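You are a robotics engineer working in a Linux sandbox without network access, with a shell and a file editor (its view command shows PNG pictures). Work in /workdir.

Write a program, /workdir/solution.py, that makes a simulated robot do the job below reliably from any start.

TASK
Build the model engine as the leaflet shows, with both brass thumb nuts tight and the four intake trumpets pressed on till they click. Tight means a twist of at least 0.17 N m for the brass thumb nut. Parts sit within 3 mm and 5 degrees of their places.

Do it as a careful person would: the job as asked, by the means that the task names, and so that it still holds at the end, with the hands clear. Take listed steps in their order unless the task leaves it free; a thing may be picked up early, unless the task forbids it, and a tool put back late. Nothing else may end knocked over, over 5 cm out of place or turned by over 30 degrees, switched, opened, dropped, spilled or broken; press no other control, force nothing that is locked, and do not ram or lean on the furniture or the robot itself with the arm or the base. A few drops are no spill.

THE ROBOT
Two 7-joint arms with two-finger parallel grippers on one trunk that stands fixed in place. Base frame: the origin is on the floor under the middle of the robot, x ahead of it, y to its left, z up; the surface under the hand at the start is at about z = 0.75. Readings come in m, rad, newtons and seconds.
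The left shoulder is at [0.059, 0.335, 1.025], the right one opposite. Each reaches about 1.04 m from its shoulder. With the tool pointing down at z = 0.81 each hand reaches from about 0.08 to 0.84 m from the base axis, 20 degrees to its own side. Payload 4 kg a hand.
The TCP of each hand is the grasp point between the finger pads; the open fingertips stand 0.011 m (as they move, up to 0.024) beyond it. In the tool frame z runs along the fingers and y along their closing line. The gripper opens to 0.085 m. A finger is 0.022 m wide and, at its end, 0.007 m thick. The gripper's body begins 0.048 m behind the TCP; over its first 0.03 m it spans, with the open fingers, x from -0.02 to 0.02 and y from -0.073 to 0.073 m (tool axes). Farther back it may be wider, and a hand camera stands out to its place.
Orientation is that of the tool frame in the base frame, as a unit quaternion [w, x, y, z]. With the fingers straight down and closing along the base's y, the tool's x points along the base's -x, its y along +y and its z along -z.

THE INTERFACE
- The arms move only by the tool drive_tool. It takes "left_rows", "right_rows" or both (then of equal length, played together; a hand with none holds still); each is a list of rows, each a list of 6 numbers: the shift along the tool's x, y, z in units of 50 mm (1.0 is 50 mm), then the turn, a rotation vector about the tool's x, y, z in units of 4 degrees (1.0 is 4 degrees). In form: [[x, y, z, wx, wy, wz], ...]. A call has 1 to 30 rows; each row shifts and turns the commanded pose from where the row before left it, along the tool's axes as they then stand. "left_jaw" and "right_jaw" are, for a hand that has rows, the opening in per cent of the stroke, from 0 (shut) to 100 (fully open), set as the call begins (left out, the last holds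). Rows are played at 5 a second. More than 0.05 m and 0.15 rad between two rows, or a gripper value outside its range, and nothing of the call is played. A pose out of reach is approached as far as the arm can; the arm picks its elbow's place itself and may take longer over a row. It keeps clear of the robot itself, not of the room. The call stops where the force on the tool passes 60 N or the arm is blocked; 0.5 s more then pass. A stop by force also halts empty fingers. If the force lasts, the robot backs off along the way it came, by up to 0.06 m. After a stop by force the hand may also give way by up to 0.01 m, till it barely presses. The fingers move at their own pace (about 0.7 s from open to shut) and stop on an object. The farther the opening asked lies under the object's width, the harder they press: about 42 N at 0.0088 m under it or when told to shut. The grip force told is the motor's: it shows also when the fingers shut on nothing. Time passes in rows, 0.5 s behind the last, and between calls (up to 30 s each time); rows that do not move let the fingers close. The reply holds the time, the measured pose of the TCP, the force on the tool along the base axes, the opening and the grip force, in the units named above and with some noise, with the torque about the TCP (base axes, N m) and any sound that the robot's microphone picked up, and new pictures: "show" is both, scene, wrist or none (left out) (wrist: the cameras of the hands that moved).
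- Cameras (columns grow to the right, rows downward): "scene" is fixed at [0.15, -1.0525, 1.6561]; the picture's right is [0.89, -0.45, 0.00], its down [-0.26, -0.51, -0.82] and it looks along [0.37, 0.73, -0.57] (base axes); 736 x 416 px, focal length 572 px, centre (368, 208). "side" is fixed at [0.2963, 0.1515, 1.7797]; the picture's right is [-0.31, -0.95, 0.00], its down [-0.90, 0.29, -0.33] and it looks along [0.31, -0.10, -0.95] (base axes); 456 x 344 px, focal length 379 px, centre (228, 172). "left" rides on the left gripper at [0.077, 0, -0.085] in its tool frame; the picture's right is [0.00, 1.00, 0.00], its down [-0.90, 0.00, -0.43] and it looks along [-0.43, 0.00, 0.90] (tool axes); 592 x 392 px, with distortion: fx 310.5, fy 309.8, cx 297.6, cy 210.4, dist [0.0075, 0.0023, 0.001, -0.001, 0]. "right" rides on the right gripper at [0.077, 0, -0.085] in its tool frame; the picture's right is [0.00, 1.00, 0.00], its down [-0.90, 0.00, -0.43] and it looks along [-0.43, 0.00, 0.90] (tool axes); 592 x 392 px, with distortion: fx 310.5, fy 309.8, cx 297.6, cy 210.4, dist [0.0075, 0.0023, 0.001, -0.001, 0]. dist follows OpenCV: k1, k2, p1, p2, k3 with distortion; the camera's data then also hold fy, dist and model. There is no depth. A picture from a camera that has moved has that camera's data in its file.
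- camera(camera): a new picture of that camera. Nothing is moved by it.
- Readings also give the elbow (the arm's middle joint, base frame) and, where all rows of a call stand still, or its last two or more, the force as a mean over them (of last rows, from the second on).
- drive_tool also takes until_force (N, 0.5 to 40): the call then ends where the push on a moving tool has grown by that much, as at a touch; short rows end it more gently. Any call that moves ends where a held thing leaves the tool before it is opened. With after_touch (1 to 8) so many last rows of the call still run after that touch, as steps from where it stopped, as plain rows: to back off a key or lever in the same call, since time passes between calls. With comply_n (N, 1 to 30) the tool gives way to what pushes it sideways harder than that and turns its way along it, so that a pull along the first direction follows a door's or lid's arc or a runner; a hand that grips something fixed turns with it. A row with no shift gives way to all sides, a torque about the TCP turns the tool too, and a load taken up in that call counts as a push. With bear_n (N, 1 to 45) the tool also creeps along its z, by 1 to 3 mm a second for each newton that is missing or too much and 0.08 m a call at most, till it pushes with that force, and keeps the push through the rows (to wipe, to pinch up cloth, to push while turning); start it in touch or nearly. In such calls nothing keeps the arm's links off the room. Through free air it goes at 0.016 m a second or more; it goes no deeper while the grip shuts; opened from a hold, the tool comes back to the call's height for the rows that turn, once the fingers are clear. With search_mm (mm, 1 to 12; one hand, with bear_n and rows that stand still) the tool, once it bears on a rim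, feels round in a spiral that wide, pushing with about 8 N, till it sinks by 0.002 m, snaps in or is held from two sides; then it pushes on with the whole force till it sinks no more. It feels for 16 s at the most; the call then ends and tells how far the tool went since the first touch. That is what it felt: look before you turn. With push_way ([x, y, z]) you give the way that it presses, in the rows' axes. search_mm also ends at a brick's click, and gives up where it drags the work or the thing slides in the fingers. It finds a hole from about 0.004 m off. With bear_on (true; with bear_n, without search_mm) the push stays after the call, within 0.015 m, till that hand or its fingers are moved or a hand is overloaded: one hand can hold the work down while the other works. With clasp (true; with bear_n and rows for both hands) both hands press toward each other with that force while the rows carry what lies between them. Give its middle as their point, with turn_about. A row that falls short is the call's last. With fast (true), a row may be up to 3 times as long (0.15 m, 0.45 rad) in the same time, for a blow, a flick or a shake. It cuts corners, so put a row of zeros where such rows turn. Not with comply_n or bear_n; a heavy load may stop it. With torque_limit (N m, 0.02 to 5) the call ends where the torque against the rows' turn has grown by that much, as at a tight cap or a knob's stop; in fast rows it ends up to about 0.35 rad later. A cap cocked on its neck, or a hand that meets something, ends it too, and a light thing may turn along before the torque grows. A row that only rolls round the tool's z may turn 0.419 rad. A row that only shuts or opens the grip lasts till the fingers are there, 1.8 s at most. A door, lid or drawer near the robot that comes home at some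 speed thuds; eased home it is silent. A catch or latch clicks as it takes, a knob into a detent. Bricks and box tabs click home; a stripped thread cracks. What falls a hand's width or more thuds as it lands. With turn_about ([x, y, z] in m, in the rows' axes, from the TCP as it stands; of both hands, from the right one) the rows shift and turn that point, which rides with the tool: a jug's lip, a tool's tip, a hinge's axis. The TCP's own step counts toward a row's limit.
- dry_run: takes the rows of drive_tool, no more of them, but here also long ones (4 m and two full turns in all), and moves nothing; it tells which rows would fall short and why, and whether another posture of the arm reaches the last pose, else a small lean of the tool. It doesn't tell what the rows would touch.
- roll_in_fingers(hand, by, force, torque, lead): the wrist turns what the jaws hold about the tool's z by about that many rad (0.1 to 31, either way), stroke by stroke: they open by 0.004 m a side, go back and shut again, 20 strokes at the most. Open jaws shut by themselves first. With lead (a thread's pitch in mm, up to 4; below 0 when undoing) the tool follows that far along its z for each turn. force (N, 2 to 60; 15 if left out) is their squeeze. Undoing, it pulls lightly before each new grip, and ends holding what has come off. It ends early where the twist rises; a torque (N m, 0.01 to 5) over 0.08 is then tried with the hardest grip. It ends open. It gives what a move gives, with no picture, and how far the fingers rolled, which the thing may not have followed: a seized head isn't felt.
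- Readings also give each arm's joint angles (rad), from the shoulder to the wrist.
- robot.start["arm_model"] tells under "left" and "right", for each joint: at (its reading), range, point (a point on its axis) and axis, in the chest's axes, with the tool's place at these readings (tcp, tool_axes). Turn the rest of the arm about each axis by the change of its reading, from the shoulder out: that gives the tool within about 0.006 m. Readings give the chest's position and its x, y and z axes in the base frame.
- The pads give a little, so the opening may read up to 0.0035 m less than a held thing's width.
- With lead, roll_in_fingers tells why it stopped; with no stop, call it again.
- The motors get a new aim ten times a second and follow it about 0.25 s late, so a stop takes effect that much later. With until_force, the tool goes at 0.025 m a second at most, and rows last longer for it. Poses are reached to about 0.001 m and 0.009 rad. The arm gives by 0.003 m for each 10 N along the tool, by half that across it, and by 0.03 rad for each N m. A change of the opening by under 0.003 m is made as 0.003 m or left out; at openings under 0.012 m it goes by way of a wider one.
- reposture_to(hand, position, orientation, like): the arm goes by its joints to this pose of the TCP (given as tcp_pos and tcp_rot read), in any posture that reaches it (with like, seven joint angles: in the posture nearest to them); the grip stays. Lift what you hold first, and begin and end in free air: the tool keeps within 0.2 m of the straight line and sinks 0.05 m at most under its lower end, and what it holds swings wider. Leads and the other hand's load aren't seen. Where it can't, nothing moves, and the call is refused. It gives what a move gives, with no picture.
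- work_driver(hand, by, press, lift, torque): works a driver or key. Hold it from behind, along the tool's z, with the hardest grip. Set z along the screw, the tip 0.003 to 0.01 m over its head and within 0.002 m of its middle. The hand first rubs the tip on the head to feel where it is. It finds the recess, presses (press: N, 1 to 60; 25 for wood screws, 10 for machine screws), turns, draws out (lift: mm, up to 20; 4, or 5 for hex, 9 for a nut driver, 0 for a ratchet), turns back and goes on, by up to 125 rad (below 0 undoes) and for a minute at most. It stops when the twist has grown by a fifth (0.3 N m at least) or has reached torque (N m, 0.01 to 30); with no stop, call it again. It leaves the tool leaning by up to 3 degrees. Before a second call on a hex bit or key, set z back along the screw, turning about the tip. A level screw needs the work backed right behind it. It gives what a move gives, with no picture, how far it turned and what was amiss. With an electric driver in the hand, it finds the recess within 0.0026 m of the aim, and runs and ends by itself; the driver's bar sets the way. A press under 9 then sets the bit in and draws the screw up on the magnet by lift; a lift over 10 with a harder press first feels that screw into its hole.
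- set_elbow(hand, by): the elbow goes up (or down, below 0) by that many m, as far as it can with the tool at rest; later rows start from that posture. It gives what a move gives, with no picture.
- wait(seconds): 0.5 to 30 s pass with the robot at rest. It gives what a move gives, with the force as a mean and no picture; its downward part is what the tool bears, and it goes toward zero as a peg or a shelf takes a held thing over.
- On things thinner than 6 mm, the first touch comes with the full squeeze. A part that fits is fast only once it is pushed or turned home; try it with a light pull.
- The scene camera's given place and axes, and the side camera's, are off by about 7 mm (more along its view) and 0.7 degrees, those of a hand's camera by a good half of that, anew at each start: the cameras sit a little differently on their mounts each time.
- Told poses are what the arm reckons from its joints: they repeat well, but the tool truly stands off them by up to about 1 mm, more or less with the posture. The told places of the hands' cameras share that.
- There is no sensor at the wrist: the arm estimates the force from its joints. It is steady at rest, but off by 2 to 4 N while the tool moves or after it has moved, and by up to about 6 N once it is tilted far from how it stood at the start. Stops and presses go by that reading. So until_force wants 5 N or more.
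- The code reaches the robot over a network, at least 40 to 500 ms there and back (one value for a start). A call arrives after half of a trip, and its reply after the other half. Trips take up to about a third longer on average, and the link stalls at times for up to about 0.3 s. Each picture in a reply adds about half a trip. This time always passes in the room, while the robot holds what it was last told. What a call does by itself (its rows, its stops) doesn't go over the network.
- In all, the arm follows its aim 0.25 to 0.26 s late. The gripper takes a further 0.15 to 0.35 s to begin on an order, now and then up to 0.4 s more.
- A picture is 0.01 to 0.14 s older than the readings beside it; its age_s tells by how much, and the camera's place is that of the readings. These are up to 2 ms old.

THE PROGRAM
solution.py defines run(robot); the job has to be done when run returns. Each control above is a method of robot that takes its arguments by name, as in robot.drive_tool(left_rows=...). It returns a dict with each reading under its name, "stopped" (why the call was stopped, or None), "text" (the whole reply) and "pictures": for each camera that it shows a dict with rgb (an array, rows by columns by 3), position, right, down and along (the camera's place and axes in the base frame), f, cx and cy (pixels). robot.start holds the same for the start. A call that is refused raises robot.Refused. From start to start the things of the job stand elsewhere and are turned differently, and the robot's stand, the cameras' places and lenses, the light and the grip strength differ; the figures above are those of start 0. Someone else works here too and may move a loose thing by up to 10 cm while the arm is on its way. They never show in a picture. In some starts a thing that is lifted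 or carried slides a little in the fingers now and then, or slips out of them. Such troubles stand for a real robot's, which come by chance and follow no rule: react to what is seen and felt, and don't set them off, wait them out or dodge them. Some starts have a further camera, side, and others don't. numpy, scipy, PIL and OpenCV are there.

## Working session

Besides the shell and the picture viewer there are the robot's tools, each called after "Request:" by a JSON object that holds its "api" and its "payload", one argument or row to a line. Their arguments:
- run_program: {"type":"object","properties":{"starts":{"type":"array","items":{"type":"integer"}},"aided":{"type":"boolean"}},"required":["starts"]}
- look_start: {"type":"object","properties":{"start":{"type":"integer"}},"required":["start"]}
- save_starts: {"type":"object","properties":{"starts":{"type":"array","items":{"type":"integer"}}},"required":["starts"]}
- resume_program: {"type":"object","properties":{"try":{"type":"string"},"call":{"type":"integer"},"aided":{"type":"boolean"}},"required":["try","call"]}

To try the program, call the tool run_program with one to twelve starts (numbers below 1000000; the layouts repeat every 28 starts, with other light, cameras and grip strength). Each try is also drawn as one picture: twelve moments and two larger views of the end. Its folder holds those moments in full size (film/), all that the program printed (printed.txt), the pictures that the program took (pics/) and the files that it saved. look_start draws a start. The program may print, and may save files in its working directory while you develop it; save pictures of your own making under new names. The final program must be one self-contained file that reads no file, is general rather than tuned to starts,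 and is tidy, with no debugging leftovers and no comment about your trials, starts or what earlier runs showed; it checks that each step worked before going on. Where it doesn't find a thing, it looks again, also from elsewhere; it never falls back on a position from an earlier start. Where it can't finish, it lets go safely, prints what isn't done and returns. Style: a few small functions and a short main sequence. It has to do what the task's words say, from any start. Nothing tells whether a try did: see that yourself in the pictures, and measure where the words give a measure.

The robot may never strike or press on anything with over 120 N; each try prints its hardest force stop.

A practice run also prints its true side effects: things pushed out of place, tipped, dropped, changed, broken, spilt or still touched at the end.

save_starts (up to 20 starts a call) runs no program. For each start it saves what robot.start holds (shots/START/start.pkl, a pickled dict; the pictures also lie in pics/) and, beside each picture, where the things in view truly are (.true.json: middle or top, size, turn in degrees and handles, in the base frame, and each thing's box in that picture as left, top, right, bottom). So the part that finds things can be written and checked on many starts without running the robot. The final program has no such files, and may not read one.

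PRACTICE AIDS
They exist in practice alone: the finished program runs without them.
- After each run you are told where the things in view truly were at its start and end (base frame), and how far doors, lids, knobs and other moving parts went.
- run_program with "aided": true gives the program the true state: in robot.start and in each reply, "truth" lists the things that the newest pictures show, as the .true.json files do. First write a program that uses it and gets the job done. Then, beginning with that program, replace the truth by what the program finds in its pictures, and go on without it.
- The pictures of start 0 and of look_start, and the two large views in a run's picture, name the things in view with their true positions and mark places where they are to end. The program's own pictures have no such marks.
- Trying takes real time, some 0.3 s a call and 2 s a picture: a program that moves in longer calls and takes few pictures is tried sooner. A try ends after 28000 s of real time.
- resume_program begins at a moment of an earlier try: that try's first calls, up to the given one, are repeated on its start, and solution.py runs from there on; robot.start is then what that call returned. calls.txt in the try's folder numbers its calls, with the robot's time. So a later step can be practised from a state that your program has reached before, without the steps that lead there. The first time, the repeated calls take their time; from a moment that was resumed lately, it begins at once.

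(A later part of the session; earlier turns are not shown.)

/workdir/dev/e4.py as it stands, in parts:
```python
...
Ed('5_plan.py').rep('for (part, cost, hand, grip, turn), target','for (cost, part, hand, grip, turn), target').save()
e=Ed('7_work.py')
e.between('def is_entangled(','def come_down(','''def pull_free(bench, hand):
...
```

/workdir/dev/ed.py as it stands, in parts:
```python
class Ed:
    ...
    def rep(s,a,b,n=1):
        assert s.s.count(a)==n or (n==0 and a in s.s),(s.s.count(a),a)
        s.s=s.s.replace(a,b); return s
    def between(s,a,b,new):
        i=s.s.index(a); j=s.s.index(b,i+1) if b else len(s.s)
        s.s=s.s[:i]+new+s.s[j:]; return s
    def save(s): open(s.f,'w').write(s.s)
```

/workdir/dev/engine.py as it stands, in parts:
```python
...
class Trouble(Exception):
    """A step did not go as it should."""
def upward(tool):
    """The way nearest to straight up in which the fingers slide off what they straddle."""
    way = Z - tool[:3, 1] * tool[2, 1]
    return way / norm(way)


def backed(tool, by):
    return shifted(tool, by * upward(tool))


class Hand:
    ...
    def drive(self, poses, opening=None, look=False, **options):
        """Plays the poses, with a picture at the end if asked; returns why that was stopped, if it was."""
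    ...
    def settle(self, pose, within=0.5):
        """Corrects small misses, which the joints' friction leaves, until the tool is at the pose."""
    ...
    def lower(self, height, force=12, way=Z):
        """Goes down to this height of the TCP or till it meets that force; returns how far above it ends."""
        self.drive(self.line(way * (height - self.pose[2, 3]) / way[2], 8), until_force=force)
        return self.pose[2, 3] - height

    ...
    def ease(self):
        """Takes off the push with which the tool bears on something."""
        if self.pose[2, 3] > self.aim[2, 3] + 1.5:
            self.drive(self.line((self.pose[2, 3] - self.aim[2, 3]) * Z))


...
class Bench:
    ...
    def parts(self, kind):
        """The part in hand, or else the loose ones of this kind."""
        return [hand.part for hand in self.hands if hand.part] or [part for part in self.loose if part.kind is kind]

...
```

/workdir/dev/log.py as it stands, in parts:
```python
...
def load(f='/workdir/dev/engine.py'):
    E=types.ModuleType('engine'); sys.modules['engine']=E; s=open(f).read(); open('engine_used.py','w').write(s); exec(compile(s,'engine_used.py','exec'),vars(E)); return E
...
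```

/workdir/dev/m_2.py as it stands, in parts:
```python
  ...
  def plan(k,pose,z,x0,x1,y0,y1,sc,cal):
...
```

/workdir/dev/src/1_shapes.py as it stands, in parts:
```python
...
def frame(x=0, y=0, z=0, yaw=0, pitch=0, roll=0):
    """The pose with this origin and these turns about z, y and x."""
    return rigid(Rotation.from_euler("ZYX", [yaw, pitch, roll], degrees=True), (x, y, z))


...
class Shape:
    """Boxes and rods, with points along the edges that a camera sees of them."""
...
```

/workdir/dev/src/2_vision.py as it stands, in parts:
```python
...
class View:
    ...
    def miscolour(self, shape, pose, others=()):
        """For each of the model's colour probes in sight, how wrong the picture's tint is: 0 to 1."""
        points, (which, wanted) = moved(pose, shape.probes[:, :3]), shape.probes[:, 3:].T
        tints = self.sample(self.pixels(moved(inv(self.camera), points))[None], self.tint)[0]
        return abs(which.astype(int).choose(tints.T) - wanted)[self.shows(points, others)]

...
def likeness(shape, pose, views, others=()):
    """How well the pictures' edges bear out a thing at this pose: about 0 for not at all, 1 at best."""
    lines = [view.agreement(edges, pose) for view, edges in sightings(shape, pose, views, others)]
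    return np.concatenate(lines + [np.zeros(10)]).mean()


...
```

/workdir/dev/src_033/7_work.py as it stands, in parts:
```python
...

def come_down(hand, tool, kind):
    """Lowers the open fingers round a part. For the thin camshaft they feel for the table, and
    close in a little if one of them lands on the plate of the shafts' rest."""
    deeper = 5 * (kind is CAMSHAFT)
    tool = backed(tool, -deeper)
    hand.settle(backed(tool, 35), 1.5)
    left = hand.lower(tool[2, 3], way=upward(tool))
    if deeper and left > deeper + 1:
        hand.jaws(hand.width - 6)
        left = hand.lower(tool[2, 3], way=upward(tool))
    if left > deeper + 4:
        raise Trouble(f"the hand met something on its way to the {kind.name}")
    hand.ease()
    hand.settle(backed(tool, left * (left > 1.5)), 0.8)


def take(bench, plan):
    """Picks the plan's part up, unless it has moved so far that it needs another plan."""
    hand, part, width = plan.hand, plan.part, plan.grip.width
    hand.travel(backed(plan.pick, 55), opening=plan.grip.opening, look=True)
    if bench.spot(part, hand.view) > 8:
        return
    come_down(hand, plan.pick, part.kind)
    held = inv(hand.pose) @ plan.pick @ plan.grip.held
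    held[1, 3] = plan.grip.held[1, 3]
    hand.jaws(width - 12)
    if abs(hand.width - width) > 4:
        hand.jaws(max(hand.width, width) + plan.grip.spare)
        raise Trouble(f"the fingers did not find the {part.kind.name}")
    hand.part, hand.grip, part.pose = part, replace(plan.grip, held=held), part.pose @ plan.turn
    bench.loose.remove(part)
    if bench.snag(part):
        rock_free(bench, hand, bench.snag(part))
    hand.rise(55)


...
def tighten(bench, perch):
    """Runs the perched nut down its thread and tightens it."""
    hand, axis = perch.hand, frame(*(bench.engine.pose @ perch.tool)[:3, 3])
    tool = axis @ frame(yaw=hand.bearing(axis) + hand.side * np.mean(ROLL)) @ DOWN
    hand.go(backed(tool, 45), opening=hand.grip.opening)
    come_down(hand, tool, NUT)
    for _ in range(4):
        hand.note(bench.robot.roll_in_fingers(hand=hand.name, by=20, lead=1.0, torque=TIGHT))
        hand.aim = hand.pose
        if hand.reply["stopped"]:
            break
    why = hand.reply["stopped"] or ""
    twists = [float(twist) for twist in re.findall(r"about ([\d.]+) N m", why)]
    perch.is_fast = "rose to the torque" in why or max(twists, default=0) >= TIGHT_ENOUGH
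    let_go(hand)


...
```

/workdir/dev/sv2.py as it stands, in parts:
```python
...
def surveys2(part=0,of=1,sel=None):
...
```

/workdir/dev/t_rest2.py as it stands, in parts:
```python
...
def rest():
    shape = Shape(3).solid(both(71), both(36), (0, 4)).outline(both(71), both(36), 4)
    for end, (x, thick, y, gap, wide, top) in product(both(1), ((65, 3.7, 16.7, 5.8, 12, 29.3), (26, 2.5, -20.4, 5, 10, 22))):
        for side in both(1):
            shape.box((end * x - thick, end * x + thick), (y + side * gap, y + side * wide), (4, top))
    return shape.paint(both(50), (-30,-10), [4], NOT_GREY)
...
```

```bash
cd /workdir/dev; python - <<'E'
from ed import Ed
e=Ed('7_work.py')
e.between("def come_down(","def take(",'''def come_down(bench, hand, tool, kind):
    """Lowers the open fingers round a part. For the thin camshaft they feel for the table; where one of
    them lands on the plate of the shafts' rest, they close in and roll the shaft aside, off the plate's edge."""
    deeper = 5 * (kind is CAMSHAFT)
    tool = backed(tool, -deeper)
    hand.settle(backed(tool, 35), 1.5)
    left = hand.lower(tool[2, 3], way=upward(tool))
    away = -1 if any((inv(tool) @ rest.pose)[1, 3] > 0 for rest in bench.parts(REST)) else 1
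    for by in (0, 4, 4, -12, -4):
        if deeper and 1 < left - deeper < 6:
            tool = tool @ frame(y=by * away)
            hand.ease()
            hand.drive([backed(tool, left + 1)], 14)
            left = hand.lower(tool[2, 3], way=upward(tool))
    if left > deeper + 4:
        raise Trouble(f"the hand met something on its way to the {kind.name}")
    hand.ease()
    hand.settle(backed(tool, left * (left > 1.5)), 0.8)


''')
e.rep("come_down(hand, plan.pick, part.kind)","come_down(bench, hand, plan.pick, part.kind)").rep("come_down(hand, tool, NUT)","come_down(bench, hand, tool, NUT)")
e.save()
E
cut -c1-200 ../runs/033_start81/log.txt | sed -n '/^ 32[0-9]/,/^ 36[0-9]/p' | head -40; cut -c1-200 ../runs/033_start77/log.txt | sed -n '/^ 36[0-9]/,/^ 40[0-9]/p' | head -40
```

```text
 322 1046   took w 14.1
 323 1050   held 4/4/1/29/29/31/30/35 [0.1 0.1 0.4 -0.0 0.4 0.0] w 14.1
 325 1054   lower left 1.9 [-164.8 106.7 1.2] F [2.3 -0.6 2.3] 
 328 1057 PLAN intake trumpet r cost 3 from [500.0 -240.0 0.0] tilt 0 -> seat tilt 0 0.3s J56 [30.7 58.8]
 329 1061   spot 18/18/13/13/19/19/11/11 m 4 [0.0 -0.6 0.0 -0.0 -0.0 0.4]
 333 1068   took w 21.7
 334 1072   held 21/36/24/22/23/17/42/31 [0.1 -0.3 -0.5 0.2 0.1 -0.0] w 21.7
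 334 1072   eng 64 [-0.0 0.2 -0.3 0.1]
 335 1074   lower left -0.2 [14.9 -29.2 131.5] F [1.9 -0.2 0.2] 
 336 1075   held 18/49/29/31/31/32/50/27 [0.2 -0.1 -0.5 0.2 -0.1 0.0] w 21.7
 336 1075   eng 64 [-0.0 -0.0 -0.1 0.0]
 341 1082   lower left 4.4 [13.6 -29.1 107.1] F [0.6 -1.0 6.6] 
 344 1087   eng 62 [-0.0 0.0 0.0 -0.0]
 344 1087   NOT SEATED 1.0 intake trumpet 62/63/60 [-0.2 -0.2 3.7 0.3 -0.5 0.0]
 346 1091   lower left 10.0  F [2.4 -0.6 2.1] STOP
 351 1098    TEXT: None | heard: snap
 354 1102   pressed True
 354 1102   eng 63 [0.4 -0.0 0.1 0.0]
 354 1102   SEATED 0.9 intake trumpet 56/56/31 [-0.3 -0.1 3.0 0.1 -1.1 -0.0]
 355 1102 PLAN intake trumpet r cost 43 from [439.6 -23.7 8.9] tilt 0 -> stage1 [449.5 -181.8] tilt 0 2.1s J56 [-7.0 85.8]
 356 1108   spot 40/40/7/7/38/38/16/16 m 9 [-0.0 -0.1 0.2 0.0 0.0 -0.0]
 360 1115   took w 14.1
 363 1157   took w 14.0
 364 1162   held 45/64/17/58/61/29/60/52 [0.2 -0.1 0.2 -0.0 -0.4 -0.0] w 14.0
 366 1166   lower left 2.4 [179.6 -243.5 1.1] F [-0.4 -0.9 0.0] STOP
 369 1170 PLAN intake trumpet r cost 3 from [380.0 -260.0 0.0] tilt 0 -> seat tilt 0 0.1s J56 [17.4 50.9]
 370 1175   spot 26/26/10/10/21/21/4/4 m 3 [-0.6 1.5 -0.0 -0.0 -0.0 0.1]
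 374 1182   took w 21.7
 375 1186    TEXT: stopped in row 11 (right hand): the held thing left the tool; the commanded pose is now the measured one | heard: thud
 375 1186 PRINT Trouble: the intake trumpet slipped out of the fingers
 383 1207 LOCATE 38s engine [616.3 -68.6 -87.2] {' rest': 1, 'umpet': 2}
 385 1246   eng 73 [-0.1 -0.4 -0.2 -0.1]
 385 1246   NOT SEATED inf intake trumpet 13/20/29 [-0.1 0.5 11.9 -0.6 0.2 -0.0]
 387 1250 PLAN intake trumpet l cost 25 from [468.2 -42.8 8.9] tilt 35 -> stage0 [420.0 40.0] tilt 53 0.5s J56 [3.0 72.1]
 388 1256   spot 38/38/5/5/69/69/15/15 m 16 [-0.0 -0.5 -0.2 -0.3 0.0 0.0]
 392 1265   took w 14.0
 393 1270   held 27/72/15/57/60/42/30/56 [0.2 0.1 0.2 0.1 0.1 0.0] w 14.0
 395 1274   lower left 1.8 [-117.7 -190.8 -0.0] F [-2.3 1.5 3.7] STOP
 399 1282 PLAN intake trumpet r cost 3 from [420.0 40.0 0.0] tilt 0 -> seat tilt 0 0.2s J56 [31.6 80.7]
 400 1287   spot 27/27/23/23/7/7/21/21 m 11 [0.6 -0.6 -0.0 -0.0 -0.0 -1.1]
```

```bash
cat /tmp/bash_jobs.1000/61a96a1f49d5/stdout | sed 's/block/bl/;s/cover/co/;s/ head/he/;s/shaft/cam/;s/umpet/tr/;s/liner/li/;s/b nut/nut/'
```

```text
28(0) bl 94/35 co 82/12 he 57/24 crank 68/38 cam 69/40 tr 65/14 li 55/21 nut 78/24 rest
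29(1) bl 87/37 co 81/ 0 he 54/17 crank 78/38 cam 65/37 tr 47/22 li 41/13 nut 74/21 rest
30(2) bl 85/37 co 75/26 he 51/22 crank 81/33 cam 86/35 tr -1/23 li 48/15 nut 63/21 rest
31(3) bl 77/35 co 70/15 he 44/17 crank 60/37 cam 69/42 tr 44/20 li 38/19 nut 71/19 rest
32(4) bl 92/40 co 77/20 he 54/22 crank 74/26 cam 57/40 tr 60/13 li 41/16 nut 44/25 rest
33(5) bl 80/37 co 88/14 he 55/20 crank 67/42 cam 77/37 tr 53/18 li 44/21 nut 43/23 rest
34(6) bl 89/41 co 77/14 he 48/23 crank 82/37 cam 80/40 tr 51/19 li 59/13 nut 79/19 rest
35(7) bl 94/36 co 77/10 he 49/17 crank 84/37 cam 85/37 tr 59/17 li 42/15 nut 59/17 rest
36(8) bl 86/46 co 80/12 he 48/20 crank 67/33 cam 78/37 tr 42/23 li 46/ 9 nut 82/20 rest
37(9) bl 88/39 co 86/13 he 55/21 crank 82/41 cam 82/45 tr 40/10 li 40/20 nut 77/22 rest
38(10) bl 83/37 co 80/20 he 53/20 crank 74/38 cam 64/37 tr 53/18 li 34/17 nut 85/23 rest
39(11) bl 76/36 co 76/26 he 56/18 crank 70/36 cam 79/42 tr 56/24 li 47/11 nut 81/21 rest
40(12) bl 88/40 co 82/14 he 55/21 crank 76/38 cam 65/39 tr 70/20 li 47/18 nut 47/22 rest
41(13) bl 87/34 co 91/ 0 he 60/17 crank 60/42 cam 60/42 tr 36/13 li 54/11 nut 46/27 rest
42(14) bl 92/38 co 83/13 he 57/21 crank 76/37 cam 74/39 tr 52/21 li 47/20 nut 76/21 rest
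43(15) bl 84/41 co 81/14 he 51/20 crank 77/35 cam 80/38 tr 33/28 li 48/13 nut 53/16 rest
44(16) bl 83/35 co 69/13 he 51/20 crank 78/38 cam 72/40 tr 51/14 li 50/13 nut 78/22 rest
45(17) bl 91/45 co 65/10 he 52/15 crank 71/35 cam 81/38 tr -1/17 li 47/13 nut 58/19 rest
46(18) bl 86/40 co 79/13 he 53/22 crank 79/34 cam 88/40 tr 43/14 li 38/16 nut 86/22 rest
47(19) bl 83/39 co 61/13 he 54/22 crank 77/36 cam 73/36 tr 45/ 8 li 48/19 nut 70/29 rest
48(20) bl 86/31 co 73/14 he 50/23 crank 64/27 cam 83/40 tr 42/14 li 48/25 nut 69/26 rest
49(21) bl 87/33 co 71/ 0 he 51/20 crank 47/37 cam 56/36 tr 41/11 li 43/18 nut 76/23 rest
50(22) bl 90/34 co 82/13 he 56/22 crank 75/33 cam 83/39 tr 52/ 9 li 48/20 nut 75/25 rest
51(23) bl 88/38 co 66/14 he 51/20 crank 69/37 cam 90/39 tr -1/17 li 51/20 nut 77/23 rest
52(24) bl 91/36 co 84/ 8 he 53/21 crank 70/38 cam 69/45 tr 32/14 li 42/13 nut 74/17 rest
53(25) bl 91/37 co 75/13 he 51/21 crank 59/31 cam 75/40 tr 43/17 li 48/21 nut 63/21 rest
54(26) bl 88/33 co 87/13 he 51/23 crank 62/38 cam 61/42 tr 31/17 li 50/21 nut 66/20 rest
55(27) bl 86/39 co 76/12 he 52/20 crank 76/37 cam 75/38 tr 34/ 7 li 54/20 nut 58/28 rest
59(3) bl 79/35 co 81/ 7 he 47/22 crank 70/36 cam 76/42 tr 52/16 li 39/13 nut 64/16 rest
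62(6) bl 95/41 co 86/ 0 he 49/22 crank 74/37 cam 66/40 tr 62/36 li 54/17 nut 68/21 rest
72(16) bl 84/35 co 78/ 0 he 51/22 crank 78/38 cam 71/39 tr 50/14 li 41/15 nut 68/19 rest
73(17) bl 91/42 co 74/10 he 50/13 crank 70/34 cam 76/52 tr 41/17 li 44/22 nut 74/21 rest
74(18) bl 80/42 co 71/11 he 52/20 crank 72/34 cam 67/38 tr 36/18 li 37/16 nut 78/23 rest
75(19) bl 83/38 co 62/15 he 52/19 crank 68/38 cam 60/41 tr 44/10 li 55/19 nut 67/23 rest
76(20) bl 87/29 co 75/ 0 he 42/19 crank 37/39 cam 59/61 tr 35/12 li 44/19 nut 76/26 rest
77(21) bl 82/33 co 65/23 he 53/18 crank 62/37 cam 55/39 tr 40/14 li 48/15 nut 75/21 rest
80(24) bl 93/35 co 77/11 he 52/20 crank 81/37 cam 73/42 tr 33/ 9 li 48/14 nut 65/19 rest
81(25) bl 92/37 co 81/15 he 56/23 crank 76/25 cam 81/38 tr 43/15 li 34/19 nut 42/19 rest
82(26) bl 90/33 co 85/19 he 54/21 crank 68/40 cam 82/38 tr 46/14 li 52/17 nut 42/23 rest
83(27) bl 87/41 co 76/13 he 53/21 crank 81/36 cam 75/41 tr 36/ 7 li 50/14 nut 60/28 rest
```

```bash
cd /workdir/dev; cat > t_c1.py <<'E'
from sv2 import *
out=[]
for k,b,V,T in surveys2(int(sys.argv[1]),2):
    C=pickle.load(open('cache/c2_%d.pkl'%k,'rb')); others=[(p.kind.shape,p.pose) for p in [b.engine]+b.loose if p.kind in (b.built,BLOCK,COVER,HEAD)]
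    L=C['crankshaft']; S=CRANKSHAFT.shape
    for tag,c in [('T',c) for c in L if c[3]<7 and abs(c[4])<15][:1]+[('F',c) for c in L if c[3]>60][:3]+[('N',c) for c in L if c[3]<60 and not(c[3]<7 and abs(c[4])<15)][:1]:
        pose=c[2]; g=[]
        for idx in (slice(0,16,2),slice(1,16,2),slice(16,19),slice(19,22)):
            s=Shape(); s.probes=S.probes[idx]; g.append(np.concatenate([v.miscolour(s,pose,others) for v in V]+[[]]).mean())
        out.append((k,tag,c[0],likeness(S,pose,V,others),*g))
    if k in (30,45,51,62):
        for c in C['intake trumpet'][:8]: print(k,'%.2f'%c[0],c[1],c[2][:2,3].round(),'d %.1f a %.0f'%c[3:])
pickle.dump(out,open('cache/c1_%s.pkl'%sys.argv[1],'wb'))
E
python t_c1.py 0 > /tmp/o0 2>&1 & python t_c1.py 1 > /tmp/o1 2>&1; wait; cat /tmp/o0 /tmp/o1 | grep -v -i "warn\|ret ="; python - <<'E'
import pickle,numpy as np
np.set_printoptions(precision=2,suppress=True)
D=sum((pickle.load(open('/workdir/dev/cache/c1_%d.pkl'%i,'rb')) for i in (0,1)),[])
for tag in 'TFN':
    A=np.array([d[2:] for d in D if d[1]==tag]); print(tag,len(A)); print(np.nanpercentile(A,[0,10,50,90,100],axis=0))
for d in sorted([d for d in D if d[1]=='T'],key=lambda d:d[2])[:6]: print(d[0],np.array(d[2:]))
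E
```

```text
  s=Shape(); s.probes=S.probes[idx]; g.append(np.concatenate([v.miscolour(s,pose,others) for v in V]+[[]]).mean())
30 0.70 2 [628.  93.] d 0.5 a 0
30 0.70 1 [ 675. -271.] d 1.6 a 0
30 0.58 1 [615.  53.] d 0.4 a -177
30 0.55 2 [ 689. -230.] d 2.5 a 178
30 0.53 2 [ 711. -113.] d 1.0 a -0
30 0.47 1 [ 676. -140.] d 1.3 a -180
30 0.44 1 [ 742. -316.] d 2.2 a -179
30 0.42 2 [ 742. -316.] d 2.0 a -178
45 0.50 2 [ 658. -214.] d 0.9 a 0
45 0.46 2 [ 728. -283.] d 1.1 a -0
45 0.46 1 [501. -30.] d 1.3 a 0
45 0.40 1 [ 698. -226.] d 3.4 a 175
45 0.35 1 [ 761. -312.] d 1.2 a -178
45 0.35 2 [539. -11.] d 1.6 a -177
45 0.29 1 [ 797. -112.] d 1.0 a -177
45 0.29 2 [ 797. -112.] d 0.9 a -176
51 0.69 1 [591. -73.] d 1.0 a 0
51 0.59 1 [ 890. -217.] d 0.5 a 0
51 0.57 2 [613. -37.] d 0.8 a 177
51 0.45 2 [ 880. -175.] d 0.9 a 178
51 0.44 1 [ 659. -188.] d 0.9 a 0
51 0.36 2 [ 632. -155.] d 1.0 a 179
51 0.32 1 [ 764. -156.] d 0.7 a -179
51 0.32 2 [ 764. -156.] d 0.8 a -179
62 0.73 1 [ 745. -236.] d 1.1 a -0
62 0.72 2 [ 745. -236.] d 1.1 a -0
62 0.70 2 [498. -14.] d 0.4 a -0
62 0.69 1 [ 693. -291.] d 0.7 a -0
62 0.62 1 [ 808. -264.] d 0.7 a 0
62 0.55 1 [462. -36.] d 1.0 a -177
62 0.52 2 [ 840. -235.] d 1.2 a 177
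62 0.50 2 [ 735. -283.] d 1.8 a 180
T 40
[[0.37 0.31 0.04 0.   0.09 0.05]
 [0.6  0.38 0.11 0.   0.18 0.11]
 [0.73 0.4  0.18 0.02 0.34 0.19]
 [0.81 0.45 0.32 0.11 0.51 0.27]
 [0.84 0.47 0.56 0.13 0.64 0.42]]
F 120
[[ 0.23 -0.05  0.    0.    0.    0.  ]
 [ 0.27  0.02  0.01  0.02  0.01  0.17]
 [ 0.35  0.12  0.08  0.09  0.33  1.  ]
 [ 0.38  0.14  0.41  0.38  0.89  1.  ]
 [ 0.42  0.17  0.62  0.66  1.    1.  ]]
N 40
[[0.29 0.13 0.06 0.   0.04 0.27]
 [0.34 0.15 0.12 0.   0.4  0.3 ]
 [0.42 0.2  0.23 0.06 0.6  0.43]
 [0.5  0.3  0.39 0.12 0.98 1.  ]
 [0.57 0.35 0.52 0.16 1.   1.  ]]
76 [0.37 0.31 0.56 0.05 0.64 0.32]
49 [0.47 0.4  0.51 0.02 0.62 0.2 ]
53 [0.59 0.4  0.28 0.1  0.47 0.27]
41 [0.6  0.38 0.25 0.13 0.43 0.18]
31 [0.6  0.4  0.37 0.02 0.46 0.16]
77 [0.62 0.42 0.39 0.02 0.59 0.11]
```

```bash
cd /workdir/dev; python - <<'E'
import pickle,numpy as np
D=sum((pickle.load(open('/workdir/dev/cache/c1_%d.pkl'%i,'rb')) for i in (0,1)),[])
def sc(A,b,w):
    g=np.nan_to_num(A[:,2:],nan=.5); w=np.array(w,float); m=g@w/w.sum(); f=max(1-w[1]/w.sum(),.5)
    return (A[:,1]+b)*np.maximum(1.2-1.2*m/f,0)
G={t:np.array([d[2:] for d in D if d[1]==t]) for t in 'TFN'}
for b in (.4,.3,.2,.1):
    for w in ((8,8,3,3),(8,8,3,9),(8,8,2,12),(8,8,3,15),(4,4,2,9),(8,4,3,9)):
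        T,F,N=(sc(G[t],b,w) for t in 'TFN'); print(b,w,'T min %.2f 2nd %.2f med %.2f | F max %.2f 90%% %.2f | T-N min %.2f'%(T.min(),np.sort(T)[1],np.median(T),F.max(),np.percentile(F,90),(T-N).min()))
E
```

```text
0.4 (8, 8, 3, 3) T min 0.38 2nd 0.50 med 0.75 | F max 0.39 90% 0.37 | T-N min 0.06
0.4 (8, 8, 3, 9) T min 0.44 2nd 0.58 med 0.76 | F max 0.40 90% 0.31 | T-N min 0.07
0.4 (8, 8, 2, 12) T min 0.47 2nd 0.61 med 0.78 | F max 0.43 90% 0.31 | T-N min 0.07
0.4 (8, 8, 3, 15) T min 0.48 2nd 0.61 med 0.77 | F max 0.44 90% 0.32 | T-N min 0.08
0.4 (4, 4, 2, 9) T min 0.48 2nd 0.60 med 0.77 | F max 0.44 90% 0.33 | T-N min 0.08
0.4 (8, 4, 3, 9) T min 0.45 2nd 0.59 med 0.77 | F max 0.45 90% 0.33 | T-N min 0.07
0.3 (8, 8, 3, 3) T min 0.33 2nd 0.44 med 0.66 | F max 0.32 90% 0.30 | T-N min 0.06
0.3 (8, 8, 3, 9) T min 0.38 2nd 0.51 med 0.67 | F max 0.31 90% 0.23 | T-N min 0.07
0.3 (8, 8, 2, 12) T min 0.40 2nd 0.53 med 0.68 | F max 0.34 90% 0.23 | T-N min 0.07
0.3 (8, 8, 3, 15) T min 0.41 2nd 0.53 med 0.68 | F max 0.34 90% 0.24 | T-N min 0.08
0.3 (4, 4, 2, 9) T min 0.41 2nd 0.53 med 0.67 | F max 0.35 90% 0.25 | T-N min 0.08
0.3 (8, 4, 3, 9) T min 0.39 2nd 0.52 med 0.68 | F max 0.35 90% 0.24 | T-N min 0.07
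0.2 (8, 8, 3, 3) T min 0.28 2nd 0.38 med 0.56 | F max 0.25 90% 0.23 | T-N min 0.06
0.2 (8, 8, 3, 9) T min 0.32 2nd 0.44 med 0.57 | F max 0.23 90% 0.17 | T-N min 0.07
0.2 (8, 8, 2, 12) T min 0.34 2nd 0.46 med 0.58 | F max 0.25 90% 0.16 | T-N min 0.07
0.2 (8, 8, 3, 15) T min 0.34 2nd 0.45 med 0.58 | F max 0.25 90% 0.16 | T-N min 0.07
0.2 (4, 4, 2, 9) T min 0.35 2nd 0.45 med 0.57 | F max 0.26 90% 0.17 | T-N min 0.08
0.2 (8, 4, 3, 9) T min 0.33 2nd 0.44 med 0.58 | F max 0.25 90% 0.18 | T-N min 0.07
0.1 (8, 8, 3, 3) T min 0.22 2nd 0.32 med 0.47 | F max 0.18 90% 0.16 | T-N min 0.06
0.1 (8, 8, 3, 9) T min 0.26 2nd 0.37 med 0.48 | F max 0.15 90% 0.12 | T-N min 0.07
0.1 (8, 8, 2, 12) T min 0.27 2nd 0.38 med 0.49 | F max 0.16 90% 0.11 | T-N min 0.07
0.1 (8, 8, 3, 15) T min 0.28 2nd 0.38 med 0.48 | F max 0.16 90% 0.09 | T-N min 0.07
0.1 (4, 4, 2, 9) T min 0.28 2nd 0.38 med 0.48 | F max 0.16 90% 0.08 | T-N min 0.08
0.1 (8, 4, 3, 9) T min 0.26 2nd 0.37 med 0.48 | F max 0.15 90% 0.12 | T-N min 0.07
```

```bash
cd /workdir; ls; wc -l dev/src/*.py; cat solution.py
```

```text
dev
pics
runs
shots
solution.py
start0
view
  311 dev/src/1_shapes.py
  296 dev/src/2_vision.py
  161 dev/src/3_parts.py
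  190 dev/src/4_hands.py
   94 dev/src/5_plan.py
  262 dev/src/6_shop.py
  243 dev/src/7_work.py
 1557 total
import sys; sys.path.insert(0,'/workdir/dev')
from log import *
def run(robot):
    E=load(); G=watch(E,robot); E.run(G.R)
```

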